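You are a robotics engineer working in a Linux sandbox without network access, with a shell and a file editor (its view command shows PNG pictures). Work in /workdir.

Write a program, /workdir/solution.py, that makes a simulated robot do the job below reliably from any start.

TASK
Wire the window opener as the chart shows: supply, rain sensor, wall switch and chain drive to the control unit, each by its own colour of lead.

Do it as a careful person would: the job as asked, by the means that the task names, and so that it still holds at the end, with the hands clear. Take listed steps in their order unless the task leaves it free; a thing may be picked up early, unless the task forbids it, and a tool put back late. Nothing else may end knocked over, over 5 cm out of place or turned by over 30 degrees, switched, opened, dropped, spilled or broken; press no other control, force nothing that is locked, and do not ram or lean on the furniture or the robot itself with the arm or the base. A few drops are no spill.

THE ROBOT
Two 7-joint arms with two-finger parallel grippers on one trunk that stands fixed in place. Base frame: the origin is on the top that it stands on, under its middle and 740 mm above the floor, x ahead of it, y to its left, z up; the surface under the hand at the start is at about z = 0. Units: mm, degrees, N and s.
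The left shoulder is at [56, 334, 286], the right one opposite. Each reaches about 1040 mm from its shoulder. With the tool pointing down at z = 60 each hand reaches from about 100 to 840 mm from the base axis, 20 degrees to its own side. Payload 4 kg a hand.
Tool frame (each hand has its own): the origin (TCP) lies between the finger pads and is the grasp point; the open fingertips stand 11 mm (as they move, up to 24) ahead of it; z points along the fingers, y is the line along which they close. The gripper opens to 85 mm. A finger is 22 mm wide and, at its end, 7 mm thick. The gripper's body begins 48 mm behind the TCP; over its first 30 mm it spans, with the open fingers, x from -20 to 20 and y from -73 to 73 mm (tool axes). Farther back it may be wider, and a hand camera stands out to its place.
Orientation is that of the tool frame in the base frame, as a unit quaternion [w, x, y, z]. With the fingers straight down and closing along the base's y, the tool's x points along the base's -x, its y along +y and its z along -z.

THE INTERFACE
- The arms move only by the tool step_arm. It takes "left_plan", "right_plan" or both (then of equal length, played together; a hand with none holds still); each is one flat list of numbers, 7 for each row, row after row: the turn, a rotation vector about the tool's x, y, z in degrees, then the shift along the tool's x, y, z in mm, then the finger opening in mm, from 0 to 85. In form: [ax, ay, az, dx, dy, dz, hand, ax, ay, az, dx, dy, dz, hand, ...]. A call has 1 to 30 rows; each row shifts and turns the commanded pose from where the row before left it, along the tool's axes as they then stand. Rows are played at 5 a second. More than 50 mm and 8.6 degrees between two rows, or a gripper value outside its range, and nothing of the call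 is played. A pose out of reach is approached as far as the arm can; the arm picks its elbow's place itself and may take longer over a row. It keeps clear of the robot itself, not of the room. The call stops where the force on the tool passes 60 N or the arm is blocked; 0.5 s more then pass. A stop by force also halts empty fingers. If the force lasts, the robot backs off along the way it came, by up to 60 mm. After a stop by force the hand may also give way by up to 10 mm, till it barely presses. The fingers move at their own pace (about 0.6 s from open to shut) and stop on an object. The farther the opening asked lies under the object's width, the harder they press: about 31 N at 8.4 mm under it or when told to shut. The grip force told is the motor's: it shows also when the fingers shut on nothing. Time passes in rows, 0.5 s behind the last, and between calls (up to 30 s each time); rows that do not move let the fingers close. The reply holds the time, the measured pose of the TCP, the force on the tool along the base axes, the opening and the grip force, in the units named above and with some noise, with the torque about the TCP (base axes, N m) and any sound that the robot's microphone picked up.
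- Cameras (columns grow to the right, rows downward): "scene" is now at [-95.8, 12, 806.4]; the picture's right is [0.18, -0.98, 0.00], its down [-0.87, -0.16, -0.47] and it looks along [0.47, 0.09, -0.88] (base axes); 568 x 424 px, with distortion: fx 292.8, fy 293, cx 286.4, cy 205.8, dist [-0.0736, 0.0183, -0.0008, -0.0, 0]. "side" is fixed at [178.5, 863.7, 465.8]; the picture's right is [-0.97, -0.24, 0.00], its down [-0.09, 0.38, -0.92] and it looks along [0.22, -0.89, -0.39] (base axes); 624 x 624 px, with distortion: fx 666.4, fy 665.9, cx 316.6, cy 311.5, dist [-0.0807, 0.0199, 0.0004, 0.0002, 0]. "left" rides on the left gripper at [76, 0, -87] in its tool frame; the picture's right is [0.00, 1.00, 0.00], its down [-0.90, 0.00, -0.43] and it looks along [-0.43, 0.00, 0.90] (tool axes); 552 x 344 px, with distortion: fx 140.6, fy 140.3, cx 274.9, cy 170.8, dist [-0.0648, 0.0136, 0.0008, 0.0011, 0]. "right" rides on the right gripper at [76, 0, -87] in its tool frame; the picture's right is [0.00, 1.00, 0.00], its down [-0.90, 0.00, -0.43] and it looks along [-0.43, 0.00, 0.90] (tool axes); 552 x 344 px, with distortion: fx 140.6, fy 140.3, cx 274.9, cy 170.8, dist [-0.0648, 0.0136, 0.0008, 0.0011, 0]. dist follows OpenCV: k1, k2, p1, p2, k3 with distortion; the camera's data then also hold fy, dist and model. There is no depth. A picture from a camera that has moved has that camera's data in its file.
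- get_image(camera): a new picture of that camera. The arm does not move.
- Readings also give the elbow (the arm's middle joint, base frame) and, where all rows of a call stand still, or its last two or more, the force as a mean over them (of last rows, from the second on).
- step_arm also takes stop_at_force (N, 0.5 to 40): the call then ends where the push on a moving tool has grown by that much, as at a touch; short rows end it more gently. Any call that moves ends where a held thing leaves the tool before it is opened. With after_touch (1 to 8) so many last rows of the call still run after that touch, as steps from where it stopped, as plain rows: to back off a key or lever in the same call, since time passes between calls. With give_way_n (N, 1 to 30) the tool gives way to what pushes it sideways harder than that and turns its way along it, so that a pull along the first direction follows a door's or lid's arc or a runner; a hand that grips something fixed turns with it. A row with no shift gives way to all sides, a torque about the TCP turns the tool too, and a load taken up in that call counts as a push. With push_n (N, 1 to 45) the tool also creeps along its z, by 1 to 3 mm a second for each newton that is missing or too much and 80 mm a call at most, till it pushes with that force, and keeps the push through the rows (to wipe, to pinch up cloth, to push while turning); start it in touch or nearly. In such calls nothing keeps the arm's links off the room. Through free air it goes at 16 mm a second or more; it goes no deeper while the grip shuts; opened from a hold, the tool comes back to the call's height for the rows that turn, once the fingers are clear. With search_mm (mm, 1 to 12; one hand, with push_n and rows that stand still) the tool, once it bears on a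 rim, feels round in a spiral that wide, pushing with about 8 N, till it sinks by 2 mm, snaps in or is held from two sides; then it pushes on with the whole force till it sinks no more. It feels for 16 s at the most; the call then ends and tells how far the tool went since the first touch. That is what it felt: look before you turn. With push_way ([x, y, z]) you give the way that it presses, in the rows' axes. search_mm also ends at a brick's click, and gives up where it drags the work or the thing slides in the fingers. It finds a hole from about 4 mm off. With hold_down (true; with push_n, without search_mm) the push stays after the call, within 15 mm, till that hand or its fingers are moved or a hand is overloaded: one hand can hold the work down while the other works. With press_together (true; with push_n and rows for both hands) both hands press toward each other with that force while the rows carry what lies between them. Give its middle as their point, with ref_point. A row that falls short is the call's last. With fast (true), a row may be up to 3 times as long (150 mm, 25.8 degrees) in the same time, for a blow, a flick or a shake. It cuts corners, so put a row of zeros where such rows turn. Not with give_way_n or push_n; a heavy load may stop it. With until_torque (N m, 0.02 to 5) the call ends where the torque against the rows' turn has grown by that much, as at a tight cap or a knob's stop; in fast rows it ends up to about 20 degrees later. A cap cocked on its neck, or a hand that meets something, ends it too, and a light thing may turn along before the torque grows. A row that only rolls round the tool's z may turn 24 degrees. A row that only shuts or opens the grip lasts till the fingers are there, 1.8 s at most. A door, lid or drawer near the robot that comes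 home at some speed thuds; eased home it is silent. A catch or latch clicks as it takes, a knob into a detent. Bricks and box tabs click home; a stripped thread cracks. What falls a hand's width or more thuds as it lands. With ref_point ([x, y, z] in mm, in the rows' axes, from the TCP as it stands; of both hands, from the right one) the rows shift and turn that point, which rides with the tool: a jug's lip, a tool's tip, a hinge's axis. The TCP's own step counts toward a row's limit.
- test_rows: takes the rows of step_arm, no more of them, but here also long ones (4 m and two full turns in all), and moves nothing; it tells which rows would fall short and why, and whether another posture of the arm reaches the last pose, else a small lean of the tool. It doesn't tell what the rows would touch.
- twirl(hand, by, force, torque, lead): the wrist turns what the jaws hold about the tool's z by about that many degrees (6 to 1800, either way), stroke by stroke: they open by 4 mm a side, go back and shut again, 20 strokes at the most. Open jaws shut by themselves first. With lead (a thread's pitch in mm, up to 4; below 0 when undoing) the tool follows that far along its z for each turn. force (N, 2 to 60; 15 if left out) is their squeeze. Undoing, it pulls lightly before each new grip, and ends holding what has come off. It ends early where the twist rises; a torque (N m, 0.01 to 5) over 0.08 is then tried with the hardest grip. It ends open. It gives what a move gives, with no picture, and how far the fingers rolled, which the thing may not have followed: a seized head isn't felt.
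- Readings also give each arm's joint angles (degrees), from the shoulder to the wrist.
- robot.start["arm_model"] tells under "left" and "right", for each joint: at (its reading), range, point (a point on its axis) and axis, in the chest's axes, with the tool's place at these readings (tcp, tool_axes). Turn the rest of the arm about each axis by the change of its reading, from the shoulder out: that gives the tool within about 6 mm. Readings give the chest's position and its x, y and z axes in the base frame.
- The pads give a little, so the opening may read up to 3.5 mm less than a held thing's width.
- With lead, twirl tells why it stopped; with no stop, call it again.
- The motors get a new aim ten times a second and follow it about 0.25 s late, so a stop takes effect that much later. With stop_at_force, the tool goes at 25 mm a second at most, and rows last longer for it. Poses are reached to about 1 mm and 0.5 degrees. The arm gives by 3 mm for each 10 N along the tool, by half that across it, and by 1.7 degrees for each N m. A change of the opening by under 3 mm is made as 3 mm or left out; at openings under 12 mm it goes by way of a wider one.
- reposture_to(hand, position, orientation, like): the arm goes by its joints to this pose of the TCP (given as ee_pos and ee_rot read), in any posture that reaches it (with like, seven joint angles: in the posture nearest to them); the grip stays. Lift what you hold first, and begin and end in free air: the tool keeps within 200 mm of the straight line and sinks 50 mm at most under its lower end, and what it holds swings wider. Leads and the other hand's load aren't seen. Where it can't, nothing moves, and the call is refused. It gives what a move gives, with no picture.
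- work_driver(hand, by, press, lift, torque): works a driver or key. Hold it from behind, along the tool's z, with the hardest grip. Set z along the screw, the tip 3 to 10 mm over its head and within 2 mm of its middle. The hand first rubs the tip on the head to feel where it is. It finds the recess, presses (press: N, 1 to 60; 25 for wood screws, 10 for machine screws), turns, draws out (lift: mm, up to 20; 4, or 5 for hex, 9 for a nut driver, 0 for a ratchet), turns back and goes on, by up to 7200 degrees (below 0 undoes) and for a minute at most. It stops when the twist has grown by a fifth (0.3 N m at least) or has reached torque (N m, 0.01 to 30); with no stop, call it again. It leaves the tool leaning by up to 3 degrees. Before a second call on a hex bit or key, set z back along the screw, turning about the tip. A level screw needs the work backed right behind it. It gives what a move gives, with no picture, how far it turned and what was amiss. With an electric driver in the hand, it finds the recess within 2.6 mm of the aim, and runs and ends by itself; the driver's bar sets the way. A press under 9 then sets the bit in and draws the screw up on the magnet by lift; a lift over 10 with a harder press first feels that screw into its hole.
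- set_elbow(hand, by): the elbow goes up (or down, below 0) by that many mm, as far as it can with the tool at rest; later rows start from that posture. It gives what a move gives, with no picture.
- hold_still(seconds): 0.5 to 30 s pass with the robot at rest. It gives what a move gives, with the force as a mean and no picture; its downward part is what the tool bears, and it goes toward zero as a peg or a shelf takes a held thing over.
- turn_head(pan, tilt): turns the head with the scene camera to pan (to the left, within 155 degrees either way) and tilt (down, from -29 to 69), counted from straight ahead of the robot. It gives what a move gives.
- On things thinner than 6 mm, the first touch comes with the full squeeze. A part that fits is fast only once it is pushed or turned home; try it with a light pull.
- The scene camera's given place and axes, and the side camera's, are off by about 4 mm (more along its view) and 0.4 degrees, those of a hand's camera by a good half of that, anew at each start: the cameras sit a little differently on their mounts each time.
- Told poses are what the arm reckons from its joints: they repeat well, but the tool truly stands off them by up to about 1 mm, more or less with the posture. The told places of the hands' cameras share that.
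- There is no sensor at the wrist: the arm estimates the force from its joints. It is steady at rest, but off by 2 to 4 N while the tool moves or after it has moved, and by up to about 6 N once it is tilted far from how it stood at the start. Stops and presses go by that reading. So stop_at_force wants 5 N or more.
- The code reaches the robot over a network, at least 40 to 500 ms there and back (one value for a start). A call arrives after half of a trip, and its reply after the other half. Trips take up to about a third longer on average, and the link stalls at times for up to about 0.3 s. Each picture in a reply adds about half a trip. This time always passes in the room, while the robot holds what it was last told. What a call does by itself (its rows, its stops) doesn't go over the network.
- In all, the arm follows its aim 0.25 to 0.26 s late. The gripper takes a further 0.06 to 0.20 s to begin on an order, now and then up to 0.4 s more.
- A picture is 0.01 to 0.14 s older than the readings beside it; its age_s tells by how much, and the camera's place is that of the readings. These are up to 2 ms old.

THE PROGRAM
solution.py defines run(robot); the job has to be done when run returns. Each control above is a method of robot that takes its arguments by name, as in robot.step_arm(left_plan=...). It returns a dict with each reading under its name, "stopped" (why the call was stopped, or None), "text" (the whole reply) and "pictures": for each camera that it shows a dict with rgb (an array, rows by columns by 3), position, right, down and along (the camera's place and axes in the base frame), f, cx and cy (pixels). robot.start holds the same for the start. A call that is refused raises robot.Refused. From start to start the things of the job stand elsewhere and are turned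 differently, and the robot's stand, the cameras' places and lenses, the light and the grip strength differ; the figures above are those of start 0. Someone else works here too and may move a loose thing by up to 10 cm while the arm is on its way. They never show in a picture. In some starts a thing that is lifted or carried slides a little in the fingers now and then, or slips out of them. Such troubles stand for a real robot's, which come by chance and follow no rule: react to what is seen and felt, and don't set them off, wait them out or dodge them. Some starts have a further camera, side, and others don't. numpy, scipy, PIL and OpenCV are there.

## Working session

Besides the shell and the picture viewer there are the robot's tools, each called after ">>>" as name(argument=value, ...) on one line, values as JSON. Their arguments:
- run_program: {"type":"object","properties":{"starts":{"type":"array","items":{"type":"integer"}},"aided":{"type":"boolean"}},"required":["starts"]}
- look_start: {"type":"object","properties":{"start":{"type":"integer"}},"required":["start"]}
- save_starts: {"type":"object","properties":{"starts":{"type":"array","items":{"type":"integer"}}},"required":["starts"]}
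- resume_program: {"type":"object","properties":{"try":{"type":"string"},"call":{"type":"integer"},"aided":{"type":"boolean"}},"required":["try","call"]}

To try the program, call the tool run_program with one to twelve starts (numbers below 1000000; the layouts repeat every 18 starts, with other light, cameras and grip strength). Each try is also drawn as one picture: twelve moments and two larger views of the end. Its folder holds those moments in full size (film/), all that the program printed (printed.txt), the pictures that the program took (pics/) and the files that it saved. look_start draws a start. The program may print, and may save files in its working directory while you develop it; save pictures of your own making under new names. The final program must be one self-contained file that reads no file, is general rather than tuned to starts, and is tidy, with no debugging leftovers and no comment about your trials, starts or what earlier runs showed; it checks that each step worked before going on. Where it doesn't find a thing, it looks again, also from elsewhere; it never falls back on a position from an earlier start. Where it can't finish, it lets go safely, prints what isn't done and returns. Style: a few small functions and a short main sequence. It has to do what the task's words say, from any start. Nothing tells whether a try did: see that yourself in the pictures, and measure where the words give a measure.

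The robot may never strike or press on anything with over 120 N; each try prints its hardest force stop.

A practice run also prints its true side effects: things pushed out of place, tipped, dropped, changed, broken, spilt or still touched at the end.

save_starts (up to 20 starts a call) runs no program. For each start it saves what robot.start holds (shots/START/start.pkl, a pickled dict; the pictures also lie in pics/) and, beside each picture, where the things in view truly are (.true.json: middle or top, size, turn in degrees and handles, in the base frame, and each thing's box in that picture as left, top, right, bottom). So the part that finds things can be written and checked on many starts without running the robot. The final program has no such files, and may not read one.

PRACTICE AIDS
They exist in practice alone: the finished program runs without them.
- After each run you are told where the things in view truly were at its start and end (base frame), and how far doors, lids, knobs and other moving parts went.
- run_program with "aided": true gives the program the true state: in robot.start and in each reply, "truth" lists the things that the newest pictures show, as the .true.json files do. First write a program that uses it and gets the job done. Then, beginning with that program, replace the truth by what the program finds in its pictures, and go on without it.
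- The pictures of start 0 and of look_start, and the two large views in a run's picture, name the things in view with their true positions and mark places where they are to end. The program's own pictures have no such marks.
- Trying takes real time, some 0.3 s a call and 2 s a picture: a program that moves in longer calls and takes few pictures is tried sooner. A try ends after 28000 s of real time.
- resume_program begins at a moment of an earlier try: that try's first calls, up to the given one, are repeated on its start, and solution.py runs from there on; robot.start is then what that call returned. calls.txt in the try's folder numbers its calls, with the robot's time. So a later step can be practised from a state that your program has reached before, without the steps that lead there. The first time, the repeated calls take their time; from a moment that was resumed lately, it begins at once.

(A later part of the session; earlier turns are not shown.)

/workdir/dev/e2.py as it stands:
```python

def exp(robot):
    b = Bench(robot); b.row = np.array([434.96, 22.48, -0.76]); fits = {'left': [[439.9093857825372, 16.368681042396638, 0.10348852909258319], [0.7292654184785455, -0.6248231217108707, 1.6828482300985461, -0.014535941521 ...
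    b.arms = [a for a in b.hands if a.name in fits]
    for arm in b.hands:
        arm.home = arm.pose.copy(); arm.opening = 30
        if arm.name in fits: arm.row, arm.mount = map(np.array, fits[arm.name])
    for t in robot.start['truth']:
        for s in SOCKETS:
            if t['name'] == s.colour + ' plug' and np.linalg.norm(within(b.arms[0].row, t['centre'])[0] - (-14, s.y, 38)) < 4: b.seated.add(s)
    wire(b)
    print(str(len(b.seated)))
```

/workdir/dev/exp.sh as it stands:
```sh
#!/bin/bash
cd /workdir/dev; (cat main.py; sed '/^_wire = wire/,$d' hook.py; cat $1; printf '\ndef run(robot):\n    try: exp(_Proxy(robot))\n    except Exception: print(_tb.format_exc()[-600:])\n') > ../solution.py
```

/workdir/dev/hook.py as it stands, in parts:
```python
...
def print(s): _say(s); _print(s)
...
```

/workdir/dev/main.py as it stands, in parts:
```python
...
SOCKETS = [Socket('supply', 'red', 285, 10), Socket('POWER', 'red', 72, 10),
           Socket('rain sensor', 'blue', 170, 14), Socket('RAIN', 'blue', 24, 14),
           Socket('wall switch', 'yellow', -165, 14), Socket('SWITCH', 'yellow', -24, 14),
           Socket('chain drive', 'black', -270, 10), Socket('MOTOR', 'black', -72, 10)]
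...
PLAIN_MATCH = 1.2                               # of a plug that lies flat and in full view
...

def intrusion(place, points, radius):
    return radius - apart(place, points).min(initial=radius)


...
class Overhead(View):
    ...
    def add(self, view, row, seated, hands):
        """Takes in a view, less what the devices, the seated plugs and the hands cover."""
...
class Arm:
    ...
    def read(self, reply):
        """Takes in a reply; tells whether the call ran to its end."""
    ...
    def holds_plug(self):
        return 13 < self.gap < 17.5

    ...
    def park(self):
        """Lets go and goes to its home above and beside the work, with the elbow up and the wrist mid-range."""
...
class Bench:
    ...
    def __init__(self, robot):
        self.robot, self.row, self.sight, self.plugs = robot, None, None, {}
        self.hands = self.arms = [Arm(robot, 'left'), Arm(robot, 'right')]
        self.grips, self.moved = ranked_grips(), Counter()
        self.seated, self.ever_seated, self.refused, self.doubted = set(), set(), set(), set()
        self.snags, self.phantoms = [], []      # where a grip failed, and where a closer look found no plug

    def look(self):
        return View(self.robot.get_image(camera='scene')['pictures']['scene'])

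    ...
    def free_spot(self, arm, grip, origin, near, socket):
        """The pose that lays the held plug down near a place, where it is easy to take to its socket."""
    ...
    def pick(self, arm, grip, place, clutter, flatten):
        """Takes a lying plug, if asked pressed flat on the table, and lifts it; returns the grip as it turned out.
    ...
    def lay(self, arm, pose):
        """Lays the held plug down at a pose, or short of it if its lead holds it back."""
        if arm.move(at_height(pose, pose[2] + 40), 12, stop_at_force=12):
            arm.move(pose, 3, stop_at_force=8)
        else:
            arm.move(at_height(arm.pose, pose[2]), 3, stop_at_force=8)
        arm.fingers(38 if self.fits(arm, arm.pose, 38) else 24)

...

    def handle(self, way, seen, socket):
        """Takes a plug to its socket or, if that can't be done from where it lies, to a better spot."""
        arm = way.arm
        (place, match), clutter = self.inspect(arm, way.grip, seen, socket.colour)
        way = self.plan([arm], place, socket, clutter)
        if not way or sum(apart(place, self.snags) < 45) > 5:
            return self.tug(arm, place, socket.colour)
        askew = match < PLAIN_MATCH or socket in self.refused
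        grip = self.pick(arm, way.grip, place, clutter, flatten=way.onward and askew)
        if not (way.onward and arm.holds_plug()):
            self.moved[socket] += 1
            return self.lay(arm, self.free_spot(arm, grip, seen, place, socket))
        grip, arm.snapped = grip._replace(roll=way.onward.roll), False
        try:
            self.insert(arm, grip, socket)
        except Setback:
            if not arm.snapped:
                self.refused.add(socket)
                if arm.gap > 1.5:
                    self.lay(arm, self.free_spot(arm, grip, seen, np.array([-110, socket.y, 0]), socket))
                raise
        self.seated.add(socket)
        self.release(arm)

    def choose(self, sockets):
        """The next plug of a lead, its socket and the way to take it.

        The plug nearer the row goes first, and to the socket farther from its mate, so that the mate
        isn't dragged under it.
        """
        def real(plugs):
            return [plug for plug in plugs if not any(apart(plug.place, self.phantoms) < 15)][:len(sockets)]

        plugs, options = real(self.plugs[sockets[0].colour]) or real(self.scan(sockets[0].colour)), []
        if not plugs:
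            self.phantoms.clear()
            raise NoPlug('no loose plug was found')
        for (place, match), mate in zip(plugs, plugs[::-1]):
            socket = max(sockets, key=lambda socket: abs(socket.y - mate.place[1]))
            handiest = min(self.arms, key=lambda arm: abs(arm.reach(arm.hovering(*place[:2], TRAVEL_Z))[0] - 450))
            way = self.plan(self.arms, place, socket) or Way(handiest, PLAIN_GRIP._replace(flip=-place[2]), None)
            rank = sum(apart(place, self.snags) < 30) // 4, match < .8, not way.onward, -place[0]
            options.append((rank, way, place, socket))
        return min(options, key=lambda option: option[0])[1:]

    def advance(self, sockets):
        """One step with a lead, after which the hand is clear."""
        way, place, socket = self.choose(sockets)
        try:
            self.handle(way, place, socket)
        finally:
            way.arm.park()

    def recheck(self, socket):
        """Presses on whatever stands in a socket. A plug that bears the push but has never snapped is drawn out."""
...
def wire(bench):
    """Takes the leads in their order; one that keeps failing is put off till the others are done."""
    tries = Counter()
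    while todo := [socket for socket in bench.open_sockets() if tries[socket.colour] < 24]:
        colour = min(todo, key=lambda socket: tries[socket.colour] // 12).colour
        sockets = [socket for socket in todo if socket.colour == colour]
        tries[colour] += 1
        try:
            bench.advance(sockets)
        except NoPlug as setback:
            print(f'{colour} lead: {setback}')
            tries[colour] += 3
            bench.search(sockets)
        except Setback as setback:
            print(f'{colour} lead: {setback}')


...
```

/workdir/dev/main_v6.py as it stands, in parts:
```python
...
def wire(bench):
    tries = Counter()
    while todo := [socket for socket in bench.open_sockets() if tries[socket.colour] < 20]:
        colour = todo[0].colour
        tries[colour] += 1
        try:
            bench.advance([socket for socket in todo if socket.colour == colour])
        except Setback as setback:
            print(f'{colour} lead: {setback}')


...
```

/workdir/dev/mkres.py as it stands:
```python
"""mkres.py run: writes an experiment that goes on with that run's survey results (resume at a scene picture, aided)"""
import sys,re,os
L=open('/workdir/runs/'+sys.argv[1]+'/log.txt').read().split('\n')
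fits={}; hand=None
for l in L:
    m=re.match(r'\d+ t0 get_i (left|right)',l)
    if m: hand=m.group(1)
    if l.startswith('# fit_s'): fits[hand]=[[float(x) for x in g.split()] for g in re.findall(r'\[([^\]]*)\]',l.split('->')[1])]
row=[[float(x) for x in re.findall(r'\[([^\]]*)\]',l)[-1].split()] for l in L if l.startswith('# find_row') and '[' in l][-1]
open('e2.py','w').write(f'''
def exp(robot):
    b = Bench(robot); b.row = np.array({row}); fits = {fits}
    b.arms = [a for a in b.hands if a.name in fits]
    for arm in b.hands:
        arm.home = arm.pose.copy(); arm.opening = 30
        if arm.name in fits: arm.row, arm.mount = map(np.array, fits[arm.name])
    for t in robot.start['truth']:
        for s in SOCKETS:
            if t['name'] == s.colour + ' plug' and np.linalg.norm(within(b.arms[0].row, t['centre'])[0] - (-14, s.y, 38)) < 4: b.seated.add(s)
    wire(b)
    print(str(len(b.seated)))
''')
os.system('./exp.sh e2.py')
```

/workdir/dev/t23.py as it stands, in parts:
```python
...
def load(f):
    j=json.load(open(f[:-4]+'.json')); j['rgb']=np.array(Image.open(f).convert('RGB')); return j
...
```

```bash
cd /workdir/dev && cat > t25.py <<'E'
import pickle, numpy as np
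from main import *
np.set_printoptions(precision=0,suppress=True)
seen=set(); out=[]
for run,seq in pickle.load(open('/workdir/tmp/seq.pkl','rb')):
    st=int(run.split('start')[1])
    for c in ('red','blue','yellow','black'):
        P=[p for p,m in seq[0][1][c]]
        if len(P)<2 or (st%18,c) in seen: continue
        seen.add((st%18,c))
        a,b=sorted(P,key=lambda p:-p[0])
        far,near=sorted((s for s in SOCKETS if s.colour==c),key=lambda s:-abs(s.y-b[1]))
        f=lambda s:(s.y-a[1])*np.sin(np.radians(a[2]))
        if f(far)>45: out.append((f(far),f'L{st%18:2} {c:6} first {a} mate {b} far {far.name} pull {f(far):.0f}; near {near.name} pull {f(near):.0f} dy {b[1]-near.y:.0f}'))
for o in sorted(out,reverse=True): print(o[1])
print(len(seen))
E
python3 t25.py
```

```text
L15 yellow first [ -33. -201.   82.] mate [ -81. -196.   84.] far SWITCH pull 175; near wall switch pull 35 dy -31
L 0 blue   first [-32. 164. -88.] mate [-80. 164. -87.] far RAIN pull 140; near rain sensor pull -6 dy -6
L14 blue   first [-38. 167. -76.] mate [-86. 156. -74.] far RAIN pull 139; near rain sensor pull -3 dy -14
L 3 yellow first [ -49. -149.  102.] mate [ -96. -162.  109.] far SWITCH pull 123; near wall switch pull -15 dy 3
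L17 yellow first [ -93. -145.   71.] mate [-138. -129.   71.] far SWITCH pull 115; near wall switch pull -19 dy 36
L 2 black  first [-173. -184.   81.] mate [-220. -175.   79.] far MOTOR pull 111; near chain drive pull -85 dy 95
L13 yellow first [ -62. -153.  121.] mate [-104. -179.  123.] far SWITCH pull 110; near wall switch pull -11 dy -14
L 6 yellow first [ -73. -127.   81.] mate [-122. -112.   83.] far SWITCH pull 102; near wall switch pull -37 dy 53
L10 black  first [-168. -167.   99.] mate [-217. -175.   99.] far MOTOR pull 93; near chain drive pull -102 dy 95
L13 blue   first [-104.  122.  -68.] mate [-152.  105.  -64.] far RAIN pull 91; near rain sensor pull -44 dy -65
L 9 yellow first [ -56. -114.   75.] mate [-102. -102.   73.] far SWITCH pull 87; near wall switch pull -49 dy 63
L16 black  first [-184. -173.  124.] mate [-238. -184.  113.] far MOTOR pull 83; near chain drive pull -80 dy 86
L 5 yellow first [ -94. -105.  106.] mate [-139. -120.  106.] far SWITCH pull 78; near wall switch pull -58 dy 45
L 7 blue   first [ -84.  105. -113.] mate [-129.  123. -113.] far RAIN pull 75; near rain sensor pull -59 dy -47
L 2 blue   first [-54.  98. -97.] mate [-102.  104.  -96.] far RAIN pull 74; near rain sensor pull -71 dy -66
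L 4 blue   first [ -82.  113. -124.] mate [-121.  141. -124.] far RAIN pull 73; near rain sensor pull -47 dy -29
L 3 black  first [-209. -169.  132.] mate [-217. -187.  124.] far MOTOR pull 72; near chain drive pull -75 dy 83
L 7 yellow first [ -52. -102.  116.] mate [ -96. -122.  116.] far SWITCH pull 70; near wall switch pull -57 dy 43
L12 yellow first [-85. -92. 103.] mate [-132. -103.  103.] far SWITCH pull 66; near wall switch pull -71 dy 62
L16 blue   first [ -64.  103. -124.] mate [-108.  123. -123.] far RAIN pull 66; near rain sensor pull -56 dy -47
72
```

```bash
cd /workdir/dev && python3 mkres2.py 039_start320 && python3 - <<'E'
s=open('e2.py').read()
s=s[:s.index("    for t in robot.start['truth']")]+'''    b.seated = set(SOCKETS); b.ever_seated = set(SOCKETS)
    for s in SOCKETS:
        b.recheck(s); print(f'{s.name} {s in b.seated}')
    b.look()
'''
open('e4.py','w').write(s)
E
./exp.sh e4.py; tail -3 ../runs/039_start320/calls.txt
```

```text
left [4.39635943e+02 1.54249326e+01 1.04241268e-01] [ 1.83639928  1.32361558  4.81210985 -0.23179037 -0.04300373  0.11291698] 15
right [4.40098698e+02 1.58863065e+01 3.05420805e-02] [-0.12411267 -1.44514001 -4.58838034 -0.16842428 -0.19380652 -0.18245472] 16
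677 1412.3 s step_arm
678 1415.1 s reposture_to
679 1415.3 s get_image
```

>>> resume_program(try="039_start320", call=679, aided=true)

```text
start 320: the program ran to its end; ended at 1771 s after 154 calls; force stops 0; side effects: none; picture: runs/040_start320/film.png
truly, at the start (base frame, mm): red lead middle [229.0, 299.0, 3.0]; red plug middle [233.0, 166.0, 8.0], turned -81.0 degrees; red plug middle [280.0, 177.0, 8.0], turned -76.0 degrees; blue lead middle [349.0, 306.0, 3.0]; blue plug middle [356.0, 171.0, 8.0], turned -59.0 degrees; blue plug middle [402.0, 182.0, 8.0], turned -86.0 degrees; yellow lead middle [359.0, -277.0, 3.0]; yellow plug middle [361.0, -142.0, 8.0], turned -101.0 degrees; yellow plug middle [408.0, -151.0, 8.0], turned -96.0 degrees; black lead middle [258.0, -156.0, 3.0]; black plug middle [225.0, -27.0, 8.0], turned -107.0 degrees; black plug middle [273.0, -24.0, 8.0], turned -83.0 degrees
truly, at the end (base frame, mm): red lead middle [306.0, 192.0, 16.0]; red plug middle [425.0, 87.0, 38.0], turned -89.0 degrees; red plug middle [425.0, 300.0, 38.0], turned -110.0 degrees; blue lead middle [315.0, 127.0, 19.0]; blue plug middle [427.0, 185.0, 38.0], turned -116.0 degrees; blue plug middle [427.0, 39.0, 38.0], turned 93.0 degrees; yellow lead middle [345.0, -121.0, 14.0]; yellow plug middle [427.0, -150.0, 38.0], turned -62.0 degrees; yellow plug middle [427.0, -9.0, 38.0], turned 89.0 degrees; black lead middle [308.0, -168.0, 18.0]; black plug middle [425.0, -57.0, 38.0], turned 163.0 degrees; black plug middle [425.0, -255.0, 38.0], turned 67.0 degrees
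supply True
POWER True
rain sensor True
RAIN True
wall switch True
SWITCH True
chain drive True
MOTOR True
```

```bash
cd /workdir && cp dev/main_v13.py solution.py && md5sum solution.py dev/main.py && grep -n "heard\|# press\|recheck\|stopped" runs/040_start320/log.txt | cut -c1-190; awk '/^wall switch True/{f=1} /^SWITCH True/{f=0} f' runs/040_start320/log.txt | cut -c1-170
```

```text
62b36e478a3b3e4599318997a00ae204  solution.py
62b36e478a3b3e4599318997a00ae204  dev/main.py
15:15 t1442 step_ l n5 [389.6 296.7 54.3 -0.1 12.6 11.4] F[-2 -1 1] g7.2 in[31.4 0.3 23.3] stops so far: 1 / stopped in row 5 (left): the arm was blocked
16:# press (left,[396.6 296.9 54.3 0.1 12. 12. ],[0. 0.9 -0.8]) -> 37.613219043174226
17:# press_from_behind (left,G(-4,0,r12,t12,o24,d19.7),supply) -> 37.613219043174226
23:# recheck (supply) -> None
38:# press (left,[397. 87.3 54.6 0.1 0. 12. ],[-0.8 0.7 1.3]) -> 44.29901700632222
39:# press_from_behind (left,G(-4,0,r0,t12,o24,d19.7),POWER) -> 44.29901700632222
44:# recheck (POWER) -> None
62:# press (left,[396.8 185.3 54.6 0.1 0. 12. ],[-0.6 0.7 -0.4]) -> 43.41066235077533
63:# press_from_behind (left,G(-4,0,r0,t12,o24,d19.7),rain sensor) -> 43.41066235077533
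68:# recheck (rain sensor) -> None
83:# press (left,[397.1 39.3 54.6 0.1 0. 12. ],[-0.5 0.6 0.9]) -> 42.60375013592737
84:# press_from_behind (left,G(-4,0,r0,t12,o24,d19.7),RAIN) -> 42.60375013592737
90:# recheck (RAIN) -> None
106:90 t1617 step_ l n5 [390.4 -149.7 54.6 0.9 -0.2 11.2] F[1 1 0] g7.2 in[32.6 0.8 23.4] stops so far: 2 / stopped in row 5 (left): the arm was blocked
107:# press (left,[397.4 -149.7 54.6 0.1 0. 12. ],[-1.3 -0.1 0.8]) -> 35.69684801671866
108:# press_from_behind (left,G(-4,0,r0,t12,o24,d19.7),wall switch) -> 35.69684801671866
113:# recheck (wall switch) -> None
131:# press (left,[397.1 -8.7 54.6 0.1 0. 12. ],[-1.7 0.2 2.5]) -> 43.09956479804956
132:# press_from_behind (left,G(-4,0,r0,t12,o24,d19.7),SWITCH) -> 43.09956479804956
137:# recheck (SWITCH) -> None
155:131 t1710 step_ l n5 [389.6 -254.9 54.6 1. -0.1 11.2] F[-2 0 1] g6.8 in[31.5 0.7 23.2] stops so far: 3 / stopped in row 5 (left): the arm was blocked
156:# press (left,[397.6 -254.7 54.6 0.1 0. 12. ],[-1.1 0.3 0.7]) -> 33.89375809679328
157:# press_from_behind (left,G(-4,0,r0,t12,o24,d19.7),chain drive) -> 33.89375809679328
162:# recheck (chain drive) -> None
178:# press (left,[397.2 -56.7 54.6 0.1 0. 12. ],[-0.7 0.7 -0.4]) -> 45.800106135187896
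179:# press_from_behind (left,G(-4,0,r0,t12,o24,d19.7),MOTOR) -> 45.800106135187896
184:# recheck (MOTOR) -> None
wall switch True
95 t1638 step_ l n15 [388.8 -6.9 132.4 0.4 0.5 11.8] F[-2 -1 0] g30.0 stops so far: 2
96 t1640 step_ l n2 [387.9 -8.2 132.3 0.4 0.5 11.8] F[-2 -1 0] g22.0 stops so far: 2
97 t1644 step_ l n16 [390.2 -9.3 55.1 -0.1 0. 11.8] F[0 1 4] g22.0 stop_at_force stops so far: 2
98 t1645 step_ l n1 [390.2 -9.2 54.6 -0.1 0. 11.8] F[0 1 4] g22.0 stops so far: 2
99 t1646 step_ l n1 [389.1 -8.1 54.4 -0.2 -0.6 12.3] F[0 1 3] g22.0 stop_at_force stops so far: 2
100 t1646 step_ l n1 [389.1 -8.2 54.6 -0.2 -0.6 12.3] F[0 1 3] g22.0 stops so far: 2
101 t1648 step_ l n2 [388. -8.6 54.4 -0.1 -0.6 12.3] F[-2 0 2] g7.6 in[31.5 0.2 24.7] stops so far: 2
102 t1650 step_ l n4 [388.3 -8.9 54.3 0.1 0.3 11.5] F[-10 1 5] g7.6 in[31.5 0.3 24.1] stops so far: 2
103 t1651 step_ l n5 [388.4 -8.6 54.1 -0.2 0.3 11.6] F[-16 1 3] g7.6 in[31.4 0.3 23.9] stops so far: 2
104 t1653 step_ l n5 [388.9 -8.6 54.4 -0.1 0.1 11.5] F[-22 2 4] g7.6 in[31.9 0.4 24.2] stops so far: 2
105 t1654 step_ l n5 [389.2 -8.6 54.3 0.1 -0.2 11.6] F[-27 1 4] g7.6 in[31.6 0.4 24.1] stops so far: 2
106 t1656 step_ l n5 [391.4 -8.1 55. -0. -0.2 11.8] F[-27 1 4] g7.6 in[31.4 0.8 23.9] stops so far: 2
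107 t1658 step_ l n5 [391.4 -8.4 55.1 0.2 0.4 11.8] F[-33 2 3] g7.6 in[31.3 0.8 24. ] stops so far: 2
108 t1659 step_ l n5 [391.6 -8.2 55.2 -0.2 -0.1 11.5] F[-39 0 2] g7.6 in[31.3 0.6 23.9] stops so far: 2
109 t1661 step_ l n5 [391.7 -8.4 55.3 -0.1 0.2 11.5] F[-45 0 4] g7.6 in[31.2 0.6 24. ] stops so far: 2
110 t1663 step_ l n8 [391.2 -8.4 54.9 0.5 -0.4 13.3] F[-13 -2 -3] g7.6 in[30.9 0.8 24.7] stops so far: 2
# press (left,[397.1 -8.7 54.6 0.1 0. 12. ],[-1.7 0.2 2.5]) -> 43.09956479804956
# press_from_behind (left,G(-4,0,r0,t12,o24,d19.7),SWITCH) -> 43.09956479804956
111 t1665 step_ l n2 [391.2 -8.4 54.9 0.5 -0.4 13.3] F[0 1 0] g24.0 stops so far: 2
112 t1667 step_ l n6 [363.3 -6.5 56.2 1.1 -0.4 14.7] F[-1 0 1] g24.0 stop_at_force stops so far: 2
113 t1676 step_ l n25 [364.9 -7.2 251. 1.2 -0.5 14.7] F[0 1 0] g24.0 stop_at_force stops so far: 2
114 t1679 step_ l n13 [413.3 477. 429.8 21.7 0.2 -0.1] F[-1 0 -2] g30.0 j[-5 10 22 74 -3 97 5] stops so far: 2
# recheck (SWITCH) -> None
```

```bash
cd /workdir/dev && python3 - <<'E'
s=open('main.py').read()
def rep(a,b):
    global s
    assert s.count(a)==1,a
    s=s.replace(a,b)
rep('''        self.seated, self.ever_seated, self.refused, self.doubted = set(), set(), set(), set()
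''','''        self.seated, self.ever_seated, self.refused, self.doubted, self.strained = (set() for _ in range(5))
''')
rep('''    def handle(self, way, seen, socket):
        """Takes a plug to its socket or, if that can't be done from where it lies, to a better spot."""
''','''    def handle(self, way, seen, socket, aside):
        """Takes a plug to its socket or, if it is to go aside or can't go there from where it lies, to a free spot."""
''')
rep('''        askew = match < PLAIN_MATCH or socket in self.refused
        grip = self.pick(arm, way.grip, place, clutter, flatten=way.onward and askew)
        if not (way.onward and arm.holds_plug()):
            self.moved[socket] += 1
            return self.lay(arm, self.free_spot(arm, grip, seen, place, socket))
''','''        onward, askew = way.onward and not aside, match < PLAIN_MATCH or socket in self.refused
        grip = self.pick(arm, way.grip, place, clutter, flatten=onward and askew)
        if not (onward and arm.holds_plug()):
            self.moved[socket] += 1
            return self.lay(arm, self.free_spot(arm, grip, seen, place - (80 * aside, 0, 0), socket))
''')
rep('''        """The next plug of a lead, its socket and the way to take it.

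        The plug nearer the row goes first, and to the socket farther from its mate, so that the mate
        isn't dragged under it.
        """
''','''        """The way to take the next plug of a lead, its place, its socket and whether it only goes aside.

        The plug nearer the row goes first, and to the socket farther from its mate, unless that would drag
        the mate along. A mate that its cable would cover is laid aside beforehand.
        """
''')
rep('''            socket = max(sockets, key=lambda socket: abs(socket.y - mate.place[1]))
''','''            socket = min(sockets, key=lambda socket: (drags(place, socket), -abs(socket.y - mate.place[1])))
''')
rep('''        return min(options, key=lambda option: option[0])[1:]
''','''        first, *mates = [option[1:] for option in sorted(options, key=lambda option: option[0])]
        for way, place, socket in mates:
            if place[0] > -115 and abs(place[1] - first[-1].y) < 60 and not self.moved[socket]:
                return way, place, socket, True
        return *first, False
''')
rep('''        """One step with a lead, after which the hand is clear."""
        way, place, socket = self.choose(sockets)
        try:
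            self.handle(way, place, socket)
        finally:
            way.arm.park()
''','''        """One step with a lead, after which the hand is clear. A plug that was pulled at is pressed anew."""
        way, place, socket, aside = self.choose(sockets)
        try:
            self.handle(way, place, socket, aside)
        finally:
            way.arm.park()
            if socket in self.seated:
                self.doubted, self.strained = self.doubted | self.strained, set()
            else:
                self.strained |= {other for other in self.seated if other.colour == socket.colour}
''')
rep('''def intrusion(place, points, radius):
''','''def drags(place, socket):
    """Whether a plug goes so far ahead on the way to a socket that the whole lead slides after it."""
    return (socket.y - place[1]) * np.sin(np.radians(place[2])) > 120


def intrusion(place, points, radius):
''')
rep('''    """Takes the leads in their order; one that keeps failing is put off till the others are done."""
''','''    """Takes the leads in their order; one that keeps failing is given up."""
''')
rep('''        colour = min(todo, key=lambda socket: tries[socket.colour] // 12).colour
''','''        colour = todo[0].colour
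''')
open('main.py','w').write(s)
E
awk 'length>120{print FILENAME": "FNR}' main.py; python3 -m py_compile main.py && cp main.py main_v14.py && cp main.py ../solution.py; md5sum main.py; python3 -c "print([(s,s%18) for s in (410,428,446,464,414,432,404,422,411,429,417,435)])"
```

```text
776cc7620ae3ccb85f87111894ce96f7  main.py
[(410, 14), (428, 14), (446, 14), (464, 14), (414, 0), (432, 0), (404, 8), (422, 8), (411, 15), (429, 15), (417, 3), (435, 3)]
```

>>> run_program(starts=[410,428,446,464,414,432,404,422,411,429,417,435])

```text
start 410: the program ran to its end; ended at 761 s after 313 calls; force stops 0; side effects: none; picture: runs/041_start410/film.png
truly, at the start (base frame, mm): red lead middle [229.0, 299.0, 3.0]; red plug middle [233.0, 166.0, 8.0], turned -81.0 degrees; red plug middle [280.0, 177.0, 8.0], turned -76.0 degrees; blue lead middle [349.0, 306.0, 3.0]; blue plug middle [356.0, 171.0, 8.0], turned -59.0 degrees; blue plug middle [402.0, 182.0, 8.0], turned -86.0 degrees; yellow lead middle [359.0, -277.0, 3.0]; yellow plug middle [361.0, -142.0, 8.0], turned -101.0 degrees; yellow plug middle [408.0, -151.0, 8.0], turned -96.0 degrees; black lead middle [258.0, -156.0, 3.0]; black plug middle [225.0, -27.0, 8.0], turned -107.0 degrees; black plug middle [273.0, -24.0, 8.0], turned -83.0 degrees
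truly, at the end (base frame, mm): red lead middle [344.0, 151.0, 38.0]; red plug middle [424.0, 87.0, 39.0], turned -14.0 degrees; red plug middle [425.0, 300.0, 38.0], turned -90.0 degrees; blue lead middle [299.0, 115.0, 16.0]; blue plug middle [427.0, 39.0, 38.0], turned 142.0 degrees; blue plug middle [427.0, 185.0, 38.0], turned -123.0 degrees; yellow lead middle [306.0, -104.0, 20.0]; yellow plug middle [427.0, -9.0, 38.0], turned 57.0 degrees; yellow plug middle [427.0, -150.0, 38.0], turned 85.0 degrees; black lead middle [304.0, -151.0, 18.0]; black plug middle [425.0, -57.0, 38.0], turned 27.0 degrees; black plug middle [425.0, -255.0, 38.0], turned 12.0 degrees

start 428: the program ran to its end; ended at 696 s after 307 calls; force stops 0; side effects: none; picture: runs/041_start428/film.png
truly, at the start (base frame, mm): red lead middle [229.0, 299.0, 3.0]; red plug middle [233.0, 166.0, 8.0], turned -81.0 degrees; red plug middle [280.0, 177.0, 8.0], turned -76.0 degrees; blue lead middle [349.0, 306.0, 3.0]; blue plug middle [356.0, 171.0, 8.0], turned -59.0 degrees; blue plug middle [402.0, 182.0, 8.0], turned -86.0 degrees; yellow lead middle [359.0, -277.0, 3.0]; yellow plug middle [361.0, -142.0, 8.0], turned -101.0 degrees; yellow plug middle [408.0, -151.0, 8.0], turned -96.0 degrees; black lead middle [258.0, -156.0, 3.0]; black plug middle [225.0, -27.0, 8.0], turned -107.0 degrees; black plug middle [273.0, -24.0, 8.0], turned -83.0 degrees
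truly, at the end (base frame, mm): red lead middle [308.0, 177.0, 19.0]; red plug middle [425.0, 87.0, 38.0], turned 179.0 degrees; red plug middle [425.0, 300.0, 38.0], turned -116.0 degrees; blue lead middle [302.0, 131.0, 17.0]; blue plug middle [427.0, 39.0, 38.0], turned -125.0 degrees; blue plug middle [427.0, 185.0, 38.0], turned 93.0 degrees; yellow lead middle [306.0, -104.0, 20.0]; yellow plug middle [427.0, -9.0, 38.0], turned 70.0 degrees; yellow plug middle [427.0, -150.0, 38.0], turned 83.0 degrees; black lead middle [304.0, -151.0, 18.0]; black plug middle [425.0, -57.0, 38.0], turned 79.0 degrees; black plug middle [425.0, -255.0, 38.0], turned 54.0 degrees

start 446: the program ran to its end; ended at 756 s after 333 calls; force stops 0; side effects: none; picture: runs/041_start446/film.png
truly, at the start (base frame, mm): red lead middle [229.0, 299.0, 3.0]; red plug middle [233.0, 166.0, 8.0], turned -81.0 degrees; red plug middle [280.0, 177.0, 8.0], turned -76.0 degrees; blue lead middle [349.0, 306.0, 3.0]; blue plug middle [356.0, 171.0, 8.0], turned -59.0 degrees; blue plug middle [402.0, 182.0, 8.0], turned -86.0 degrees; yellow lead middle [359.0, -277.0, 3.0]; yellow plug middle [361.0, -142.0, 8.0], turned -101.0 degrees; yellow plug middle [408.0, -151.0, 8.0], turned -96.0 degrees; black lead middle [258.0, -156.0, 3.0]; black plug middle [225.0, -27.0, 8.0], turned -107.0 degrees; black plug middle [273.0, -24.0, 8.0], turned -83.0 degrees
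truly, at the end (base frame, mm): red lead middle [308.0, 177.0, 19.0]; red plug middle [425.0, 87.0, 38.0], turned -124.0 degrees; red plug middle [425.0, 300.0, 38.0], turned -97.0 degrees; blue lead middle [302.0, 131.0, 17.0]; blue plug middle [427.0, 39.0, 38.0], turned -124.0 degrees; blue plug middle [427.0, 185.0, 38.0], turned 96.0 degrees; yellow lead middle [306.0, -104.0, 20.0]; yellow plug middle [427.0, -9.0, 38.0], turned 59.0 degrees; yellow plug middle [427.0, -150.0, 38.0], turned 81.0 degrees; black lead middle [304.0, -151.0, 18.0]; black plug middle [425.0, -57.0, 38.0], turned 117.0 degrees; black plug middle [425.0, -255.0, 38.0], turned 10.0 degrees

start 464: the program ran to its end; ended at 696 s after 312 calls; force stops 0; side effects: none; picture: runs/041_start464/film.png
truly, at the start (base frame, mm): red lead middle [229.0, 299.0, 3.0]; red plug middle [233.0, 166.0, 8.0], turned -81.0 degrees; red plug middle [280.0, 177.0, 8.0], turned -76.0 degrees; blue lead middle [349.0, 306.0, 3.0]; blue plug middle [356.0, 171.0, 8.0], turned -59.0 degrees; blue plug middle [402.0, 182.0, 8.0], turned -86.0 degrees; yellow lead middle [359.0, -277.0, 3.0]; yellow plug middle [361.0, -142.0, 8.0], turned -101.0 degrees; yellow plug middle [408.0, -151.0, 8.0], turned -96.0 degrees; black lead middle [258.0, -156.0, 3.0]; black plug middle [225.0, -27.0, 8.0], turned -107.0 degrees; black plug middle [273.0, -24.0, 8.0], turned -83.0 degrees; tape roll middle [670.0, -520.0, 20.0], turned -90.0 degrees
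truly, at the end (base frame, mm): red lead middle [308.0, 177.0, 19.0]; red plug middle [425.0, 87.0, 38.0], turned -179.0 degrees; red plug middle [425.0, 300.0, 38.0], turned -90.0 degrees; blue lead middle [302.0, 132.0, 17.0]; blue plug middle [427.0, 39.0, 38.0], turned -158.0 degrees; blue plug middle [427.0, 185.0, 38.0], turned 93.0 degrees; yellow lead middle [302.0, -99.0, 18.0]; yellow plug middle [427.0, -9.0, 38.0], turned 9.0 degrees; yellow plug middle [427.0, -150.0, 38.0], turned 85.0 degrees; black lead middle [304.0, -157.0, 18.0]; black plug middle [425.0, -57.0, 38.0], turned 53.0 degrees; black plug middle [425.0, -255.0, 38.0], turned -23.0 degrees

start 414: the program ran to its end; ended at 768 s after 320 calls; force stops 0; side effects: none; picture: runs/041_start414/film.png
truly, at the start (base frame, mm): red lead middle [286.0, 201.0, 3.0]; red plug middle [210.0, 95.0, 8.0], turned 67.0 degrees; red plug middle [251.0, 71.0, 8.0], turned 65.0 degrees; blue lead middle [382.0, 362.0, 3.0]; blue plug middle [359.0, 228.0, 8.0], turned -72.0 degrees; blue plug middle [407.0, 229.0, 8.0], turned -99.0 degrees; yellow lead middle [399.0, -51.0, 3.0]; yellow plug middle [334.0, 60.0, 8.0], turned -76.0 degrees; yellow plug middle [375.0, 85.0, 8.0], turned 30.0 degrees; black lead middle [187.0, -174.0, 3.0]; black plug middle [176.0, -41.0, 8.0], turned -116.0 degrees; black plug middle [223.0, -46.0, 8.0], turned -93.0 degrees
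truly, at the end (base frame, mm): red lead middle [306.0, 233.0, 20.0]; red plug middle [425.0, 137.0, 38.0], turned -166.0 degrees; red plug middle [425.0, 350.0, 38.0], turned 93.0 degrees; blue lead middle [305.0, 182.0, 20.0]; blue plug middle [427.0, 89.0, 38.0], turned 73.0 degrees; blue plug middle [427.0, 235.0, 38.0], turned 92.0 degrees; yellow lead middle [313.0, -40.0, 16.0]; yellow plug middle [427.0, -100.0, 38.0], turned 10.0 degrees; yellow plug middle [427.0, 41.0, 38.0], turned 84.0 degrees; black lead middle [303.0, -107.0, 16.0]; black plug middle [424.0, -7.0, 37.0], turned 1.0 degrees; black plug middle [424.0, -205.0, 37.0], turned -1.0 degrees
yellow lead: the plug did not come up with the hand

start 432: the program ran to its end; ended at 975 s after 414 calls; force stops 0; side effects: none; picture: runs/041_start432/film.png
truly, at the start (base frame, mm): red lead middle [286.0, 201.0, 3.0]; red plug middle [210.0, 95.0, 8.0], turned 67.0 degrees; red plug middle [251.0, 71.0, 8.0], turned 65.0 degrees; blue lead middle [382.0, 362.0, 3.0]; blue plug middle [359.0, 228.0, 8.0], turned -72.0 degrees; blue plug middle [407.0, 229.0, 8.0], turned -99.0 degrees; yellow lead middle [399.0, -51.0, 3.0]; yellow plug middle [334.0, 60.0, 8.0], turned -76.0 degrees; yellow plug middle [375.0, 85.0, 8.0], turned 30.0 degrees; black lead middle [187.0, -174.0, 3.0]; black plug middle [176.0, -41.0, 8.0], turned -116.0 degrees; black plug middle [223.0, -46.0, 8.0], turned -93.0 degrees
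truly, at the end (base frame, mm): red lead middle [309.0, 235.0, 30.0]; red plug middle [425.0, 137.0, 38.0], turned -133.0 degrees; red plug middle [425.0, 350.0, 38.0], turned -91.0 degrees; blue lead middle [380.0, 224.0, 21.0]; blue plug middle [427.0, 235.0, 38.0], turned -92.0 degrees; blue plug middle [427.0, 89.0, 38.0], turned 10.0 degrees; yellow lead middle [311.0, -36.0, 16.0]; yellow plug middle [427.0, -100.0, 38.0], turned 62.0 degrees; yellow plug middle [427.0, 41.0, 38.0], turned 71.0 degrees; black lead middle [303.0, -107.0, 17.0]; black plug middle [424.0, -7.0, 37.0], turned -9.0 degrees; black plug middle [425.0, -205.0, 38.0], turned -6.0 degrees
red lead: the hand did not get to its pose
red lead: the plug did not snap in
blue lead: the plug did not snap in
yellow lead: the plug did not come up with the hand

start 404: the program ran to its end; ended at 675 s after 310 calls; force stops 0; side effects: none; picture: runs/041_start404/film.png
truly, at the start (base frame, mm): red lead middle [238.0, 297.0, 3.0]; red plug middle [211.0, 167.0, 8.0], turned -95.0 degrees; red plug middle [259.0, 166.0, 8.0], turned -90.0 degrees; blue lead middle [321.0, 145.0, 3.0]; blue plug middle [283.0, 16.0, 8.0], turned -78.0 degrees; blue plug middle [331.0, 10.0, 8.0], turned 88.0 degrees; yellow lead middle [398.0, -298.0, 3.0]; yellow plug middle [363.0, -170.0, 8.0], turned -79.0 degrees; yellow plug middle [411.0, -162.0, 8.0], turned -42.0 degrees; black lead middle [232.0, -183.0, 3.0]; black plug middle [199.0, -55.0, 8.0], turned -106.0 degrees; black plug middle [247.0, -51.0, 8.0], turned -83.0 degrees
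truly, at the end (base frame, mm): red lead middle [306.0, 196.0, 17.0]; red plug middle [425.0, 87.0, 38.0], turned -103.0 degrees; red plug middle [425.0, 300.0, 38.0], turned -124.0 degrees; blue lead middle [299.0, 115.0, 18.0]; blue plug middle [427.0, 39.0, 38.0], turned 133.0 degrees; blue plug middle [427.0, 185.0, 38.0], turned 150.0 degrees; yellow lead middle [311.0, -84.0, 17.0]; yellow plug middle [427.0, -150.0, 38.0], turned -13.0 degrees; yellow plug middle [427.0, -9.0, 38.0], turned 100.0 degrees; black lead middle [304.0, -157.0, 17.0]; black plug middle [425.0, -57.0, 38.0], turned -86.0 degrees; black plug middle [425.0, -255.0, 38.0], turned -4.0 degrees

start 422: the program ran to its end; ended at 719 s after 301 calls; force stops 0; side effects: none; picture: runs/041_start422/film.png
truly, at the start (base frame, mm): red lead middle [238.0, 297.0, 3.0]; red plug middle [211.0, 167.0, 8.0], turned -95.0 degrees; red plug middle [259.0, 166.0, 8.0], turned -90.0 degrees; blue lead middle [321.0, 145.0, 3.0]; blue plug middle [283.0, 16.0, 8.0], turned -78.0 degrees; blue plug middle [331.0, 10.0, 8.0], turned 88.0 degrees; yellow lead middle [398.0, -298.0, 3.0]; yellow plug middle [363.0, -170.0, 8.0], turned -79.0 degrees; yellow plug middle [411.0, -162.0, 8.0], turned -42.0 degrees; black lead middle [232.0, -183.0, 3.0]; black plug middle [199.0, -55.0, 8.0], turned -106.0 degrees; black plug middle [247.0, -51.0, 8.0], turned -83.0 degrees
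truly, at the end (base frame, mm): red lead middle [306.0, 197.0, 16.0]; red plug middle [424.0, 87.0, 37.0], turned -154.0 degrees; red plug middle [425.0, 300.0, 38.0], turned -121.0 degrees; blue lead middle [299.0, 115.0, 17.0]; blue plug middle [427.0, 39.0, 38.0], turned 154.0 degrees; blue plug middle [427.0, 185.0, 38.0], turned -170.0 degrees; yellow lead middle [311.0, -85.0, 16.0]; yellow plug middle [427.0, -150.0, 38.0], turned 22.0 degrees; yellow plug middle [427.0, -9.0, 38.0], turned 36.0 degrees; black lead middle [304.0, -156.0, 17.0]; black plug middle [425.0, -57.0, 38.0], turned 89.0 degrees; black plug middle [425.0, -255.0, 38.0], turned 56.0 degrees

start 411: the program ran to its end; ended at 715 s after 310 calls; force stops 0; side effects: none; picture: runs/041_start411/film.png
truly, at the start (base frame, mm): red lead middle [188.0, 260.0, 3.0]; red plug middle [167.0, 129.0, 8.0], turned -92.0 degrees; red plug middle [215.0, 130.0, 8.0], turned -87.0 degrees; blue lead middle [321.0, 279.0, 3.0]; blue plug middle [346.0, 146.0, 8.0], turned -52.0 degrees; blue plug middle [391.0, 163.0, 8.0], turned -79.0 degrees; yellow lead middle [364.0, -263.0, 3.0]; yellow plug middle [355.0, -128.0, 8.0], turned -100.0 degrees; yellow plug middle [403.0, -133.0, 8.0], turned -92.0 degrees; black lead middle [304.0, -56.0, 3.0]; black plug middle [242.0, 56.0, 8.0], turned -79.0 degrees; black plug middle [284.0, 79.0, 8.0], turned 104.0 degrees
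truly, at the end (base frame, mm): red lead middle [344.0, 201.0, 37.0]; red plug middle [424.0, 137.0, 39.0], turned -8.0 degrees; red plug middle [425.0, 350.0, 38.0], turned -90.0 degrees; blue lead middle [299.0, 164.0, 17.0]; blue plug middle [427.0, 89.0, 38.0], turned -158.0 degrees; blue plug middle [427.0, 235.0, 38.0], turned -168.0 degrees; yellow lead middle [354.0, -89.0, 29.0]; yellow plug middle [427.0, 41.0, 38.0], turned -84.0 degrees; yellow plug middle [427.0, -100.0, 38.0], turned 84.0 degrees; black lead middle [347.0, -107.0, 35.0]; black plug middle [425.0, -7.0, 38.0], turned 22.0 degrees; black plug middle [425.0, -205.0, 38.0], turned 22.0 degrees

start 429: the program ran to its end; ended at 790 s after 303 calls; force stops 0; side effects: none; picture: runs/041_start429/film.png
truly, at the start (base frame, mm): red lead middle [188.0, 260.0, 3.0]; red plug middle [167.0, 129.0, 8.0], turned -92.0 degrees; red plug middle [215.0, 130.0, 8.0], turned -87.0 degrees; blue lead middle [321.0, 279.0, 3.0]; blue plug middle [346.0, 146.0, 8.0], turned -52.0 degrees; blue plug middle [391.0, 163.0, 8.0], turned -79.0 degrees; yellow lead middle [364.0, -263.0, 3.0]; yellow plug middle [355.0, -128.0, 8.0], turned -100.0 degrees; yellow plug middle [403.0, -133.0, 8.0], turned -92.0 degrees; black lead middle [304.0, -56.0, 3.0]; black plug middle [242.0, 56.0, 8.0], turned -79.0 degrees; black plug middle [284.0, 79.0, 8.0], turned 104.0 degrees
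truly, at the end (base frame, mm): red lead middle [338.0, 204.0, 36.0]; red plug middle [424.0, 137.0, 39.0], turned -9.0 degrees; red plug middle [425.0, 350.0, 38.0], turned -90.0 degrees; blue lead middle [299.0, 164.0, 16.0]; blue plug middle [427.0, 89.0, 38.0], turned -146.0 degrees; blue plug middle [427.0, 235.0, 38.0], turned 165.0 degrees; yellow lead middle [306.0, -60.0, 19.0]; yellow plug middle [427.0, 41.0, 38.0], turned 57.0 degrees; yellow plug middle [427.0, -100.0, 38.0], turned -47.0 degrees; black lead middle [304.0, -97.0, 18.0]; black plug middle [425.0, -7.0, 38.0], turned -3.0 degrees; black plug middle [425.0, -205.0, 38.0], turned -5.0 degrees

start 417: the program ran to its end; ended at 636 s after 281 calls; force stops 0; side effects: none; picture: runs/041_start417/film.png
truly, at the start (base frame, mm): red lead middle [232.0, 225.0, 3.0]; red plug middle [176.0, 105.0, 8.0], turned -108.0 degrees; red plug middle [222.0, 92.0, 8.0], turned -103.0 degrees; blue lead middle [342.0, 161.0, 3.0]; blue plug middle [308.0, 30.0, 8.0], turned -77.0 degrees; blue plug middle [356.0, 26.0, 8.0], turned -104.0 degrees; yellow lead middle [397.0, -265.0, 3.0]; yellow plug middle [344.0, -141.0, 8.0], turned -70.0 degrees; yellow plug middle [391.0, -130.0, 8.0], turned 58.0 degrees; black lead middle [316.0, -259.0, 4.0]; black plug middle [228.0, -171.0, 8.0], turned 1.0 degrees; black plug middle [236.0, -149.0, 8.0], turned 45.0 degrees; tape roll middle [670.0, -520.0, 20.0], turned -90.0 degrees
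truly, at the end (base frame, mm): red lead middle [307.0, 198.0, 16.0]; red plug middle [425.0, 87.0, 38.0], turned -127.0 degrees; red plug middle [425.0, 300.0, 38.0], turned -94.0 degrees; blue lead middle [299.0, 115.0, 17.0]; blue plug middle [427.0, 39.0, 38.0], turned -99.0 degrees; blue plug middle [427.0, 185.0, 38.0], turned -169.0 degrees; yellow lead middle [315.0, -83.0, 17.0]; yellow plug middle [427.0, -150.0, 38.0], turned 25.0 degrees; yellow plug middle [427.0, -9.0, 38.0], turned 73.0 degrees; black lead middle [374.0, -170.0, 19.0]; black plug middle [425.0, -255.0, 38.0], turned -45.0 degrees; black plug middle [425.0, -57.0, 38.0], turned 75.0 degrees

start 435: the program ran to its end; ended at 650 s after 280 calls; force stops 0; side effects: none; picture: runs/041_start435/film.png
truly, at the start (base frame, mm): red lead middle [232.0, 225.0, 3.0]; red plug middle [176.0, 105.0, 8.0], turned -108.0 degrees; red plug middle [222.0, 92.0, 8.0], turned -103.0 degrees; blue lead middle [342.0, 161.0, 3.0]; blue plug middle [308.0, 30.0, 8.0], turned -77.0 degrees; blue plug middle [356.0, 26.0, 8.0], turned -104.0 degrees; yellow lead middle [397.0, -265.0, 3.0]; yellow plug middle [344.0, -141.0, 8.0], turned -70.0 degrees; yellow plug middle [391.0, -130.0, 8.0], turned 58.0 degrees; black lead middle [316.0, -259.0, 4.0]; black plug middle [228.0, -171.0, 8.0], turned 1.0 degrees; black plug middle [236.0, -149.0, 8.0], turned 45.0 degrees
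truly, at the end (base frame, mm): red lead middle [306.0, 197.0, 17.0]; red plug middle [425.0, 87.0, 38.0], turned -140.0 degrees; red plug middle [425.0, 300.0, 38.0], turned 93.0 degrees; blue lead middle [299.0, 115.0, 17.0]; blue plug middle [427.0, 39.0, 38.0], turned 149.0 degrees; blue plug middle [427.0, 185.0, 38.0], turned 120.0 degrees; yellow lead middle [362.0, -130.0, 16.0]; yellow plug middle [427.0, -150.0, 38.0], turned 17.0 degrees; yellow plug middle [427.0, -9.0, 38.0], turned 88.0 degrees; black lead middle [374.0, -172.0, 23.0]; black plug middle [425.0, -255.0, 38.0], turned -50.0 degrees; black plug middle [425.0, -57.0, 38.0], turned 87.0 degrees
```

```bash
cd /workdir && md5sum solution.py dev/main_v14.py
```

```text
776cc7620ae3ccb85f87111894ce96f7  solution.py
776cc7620ae3ccb85f87111894ce96f7  dev/main_v14.py
```

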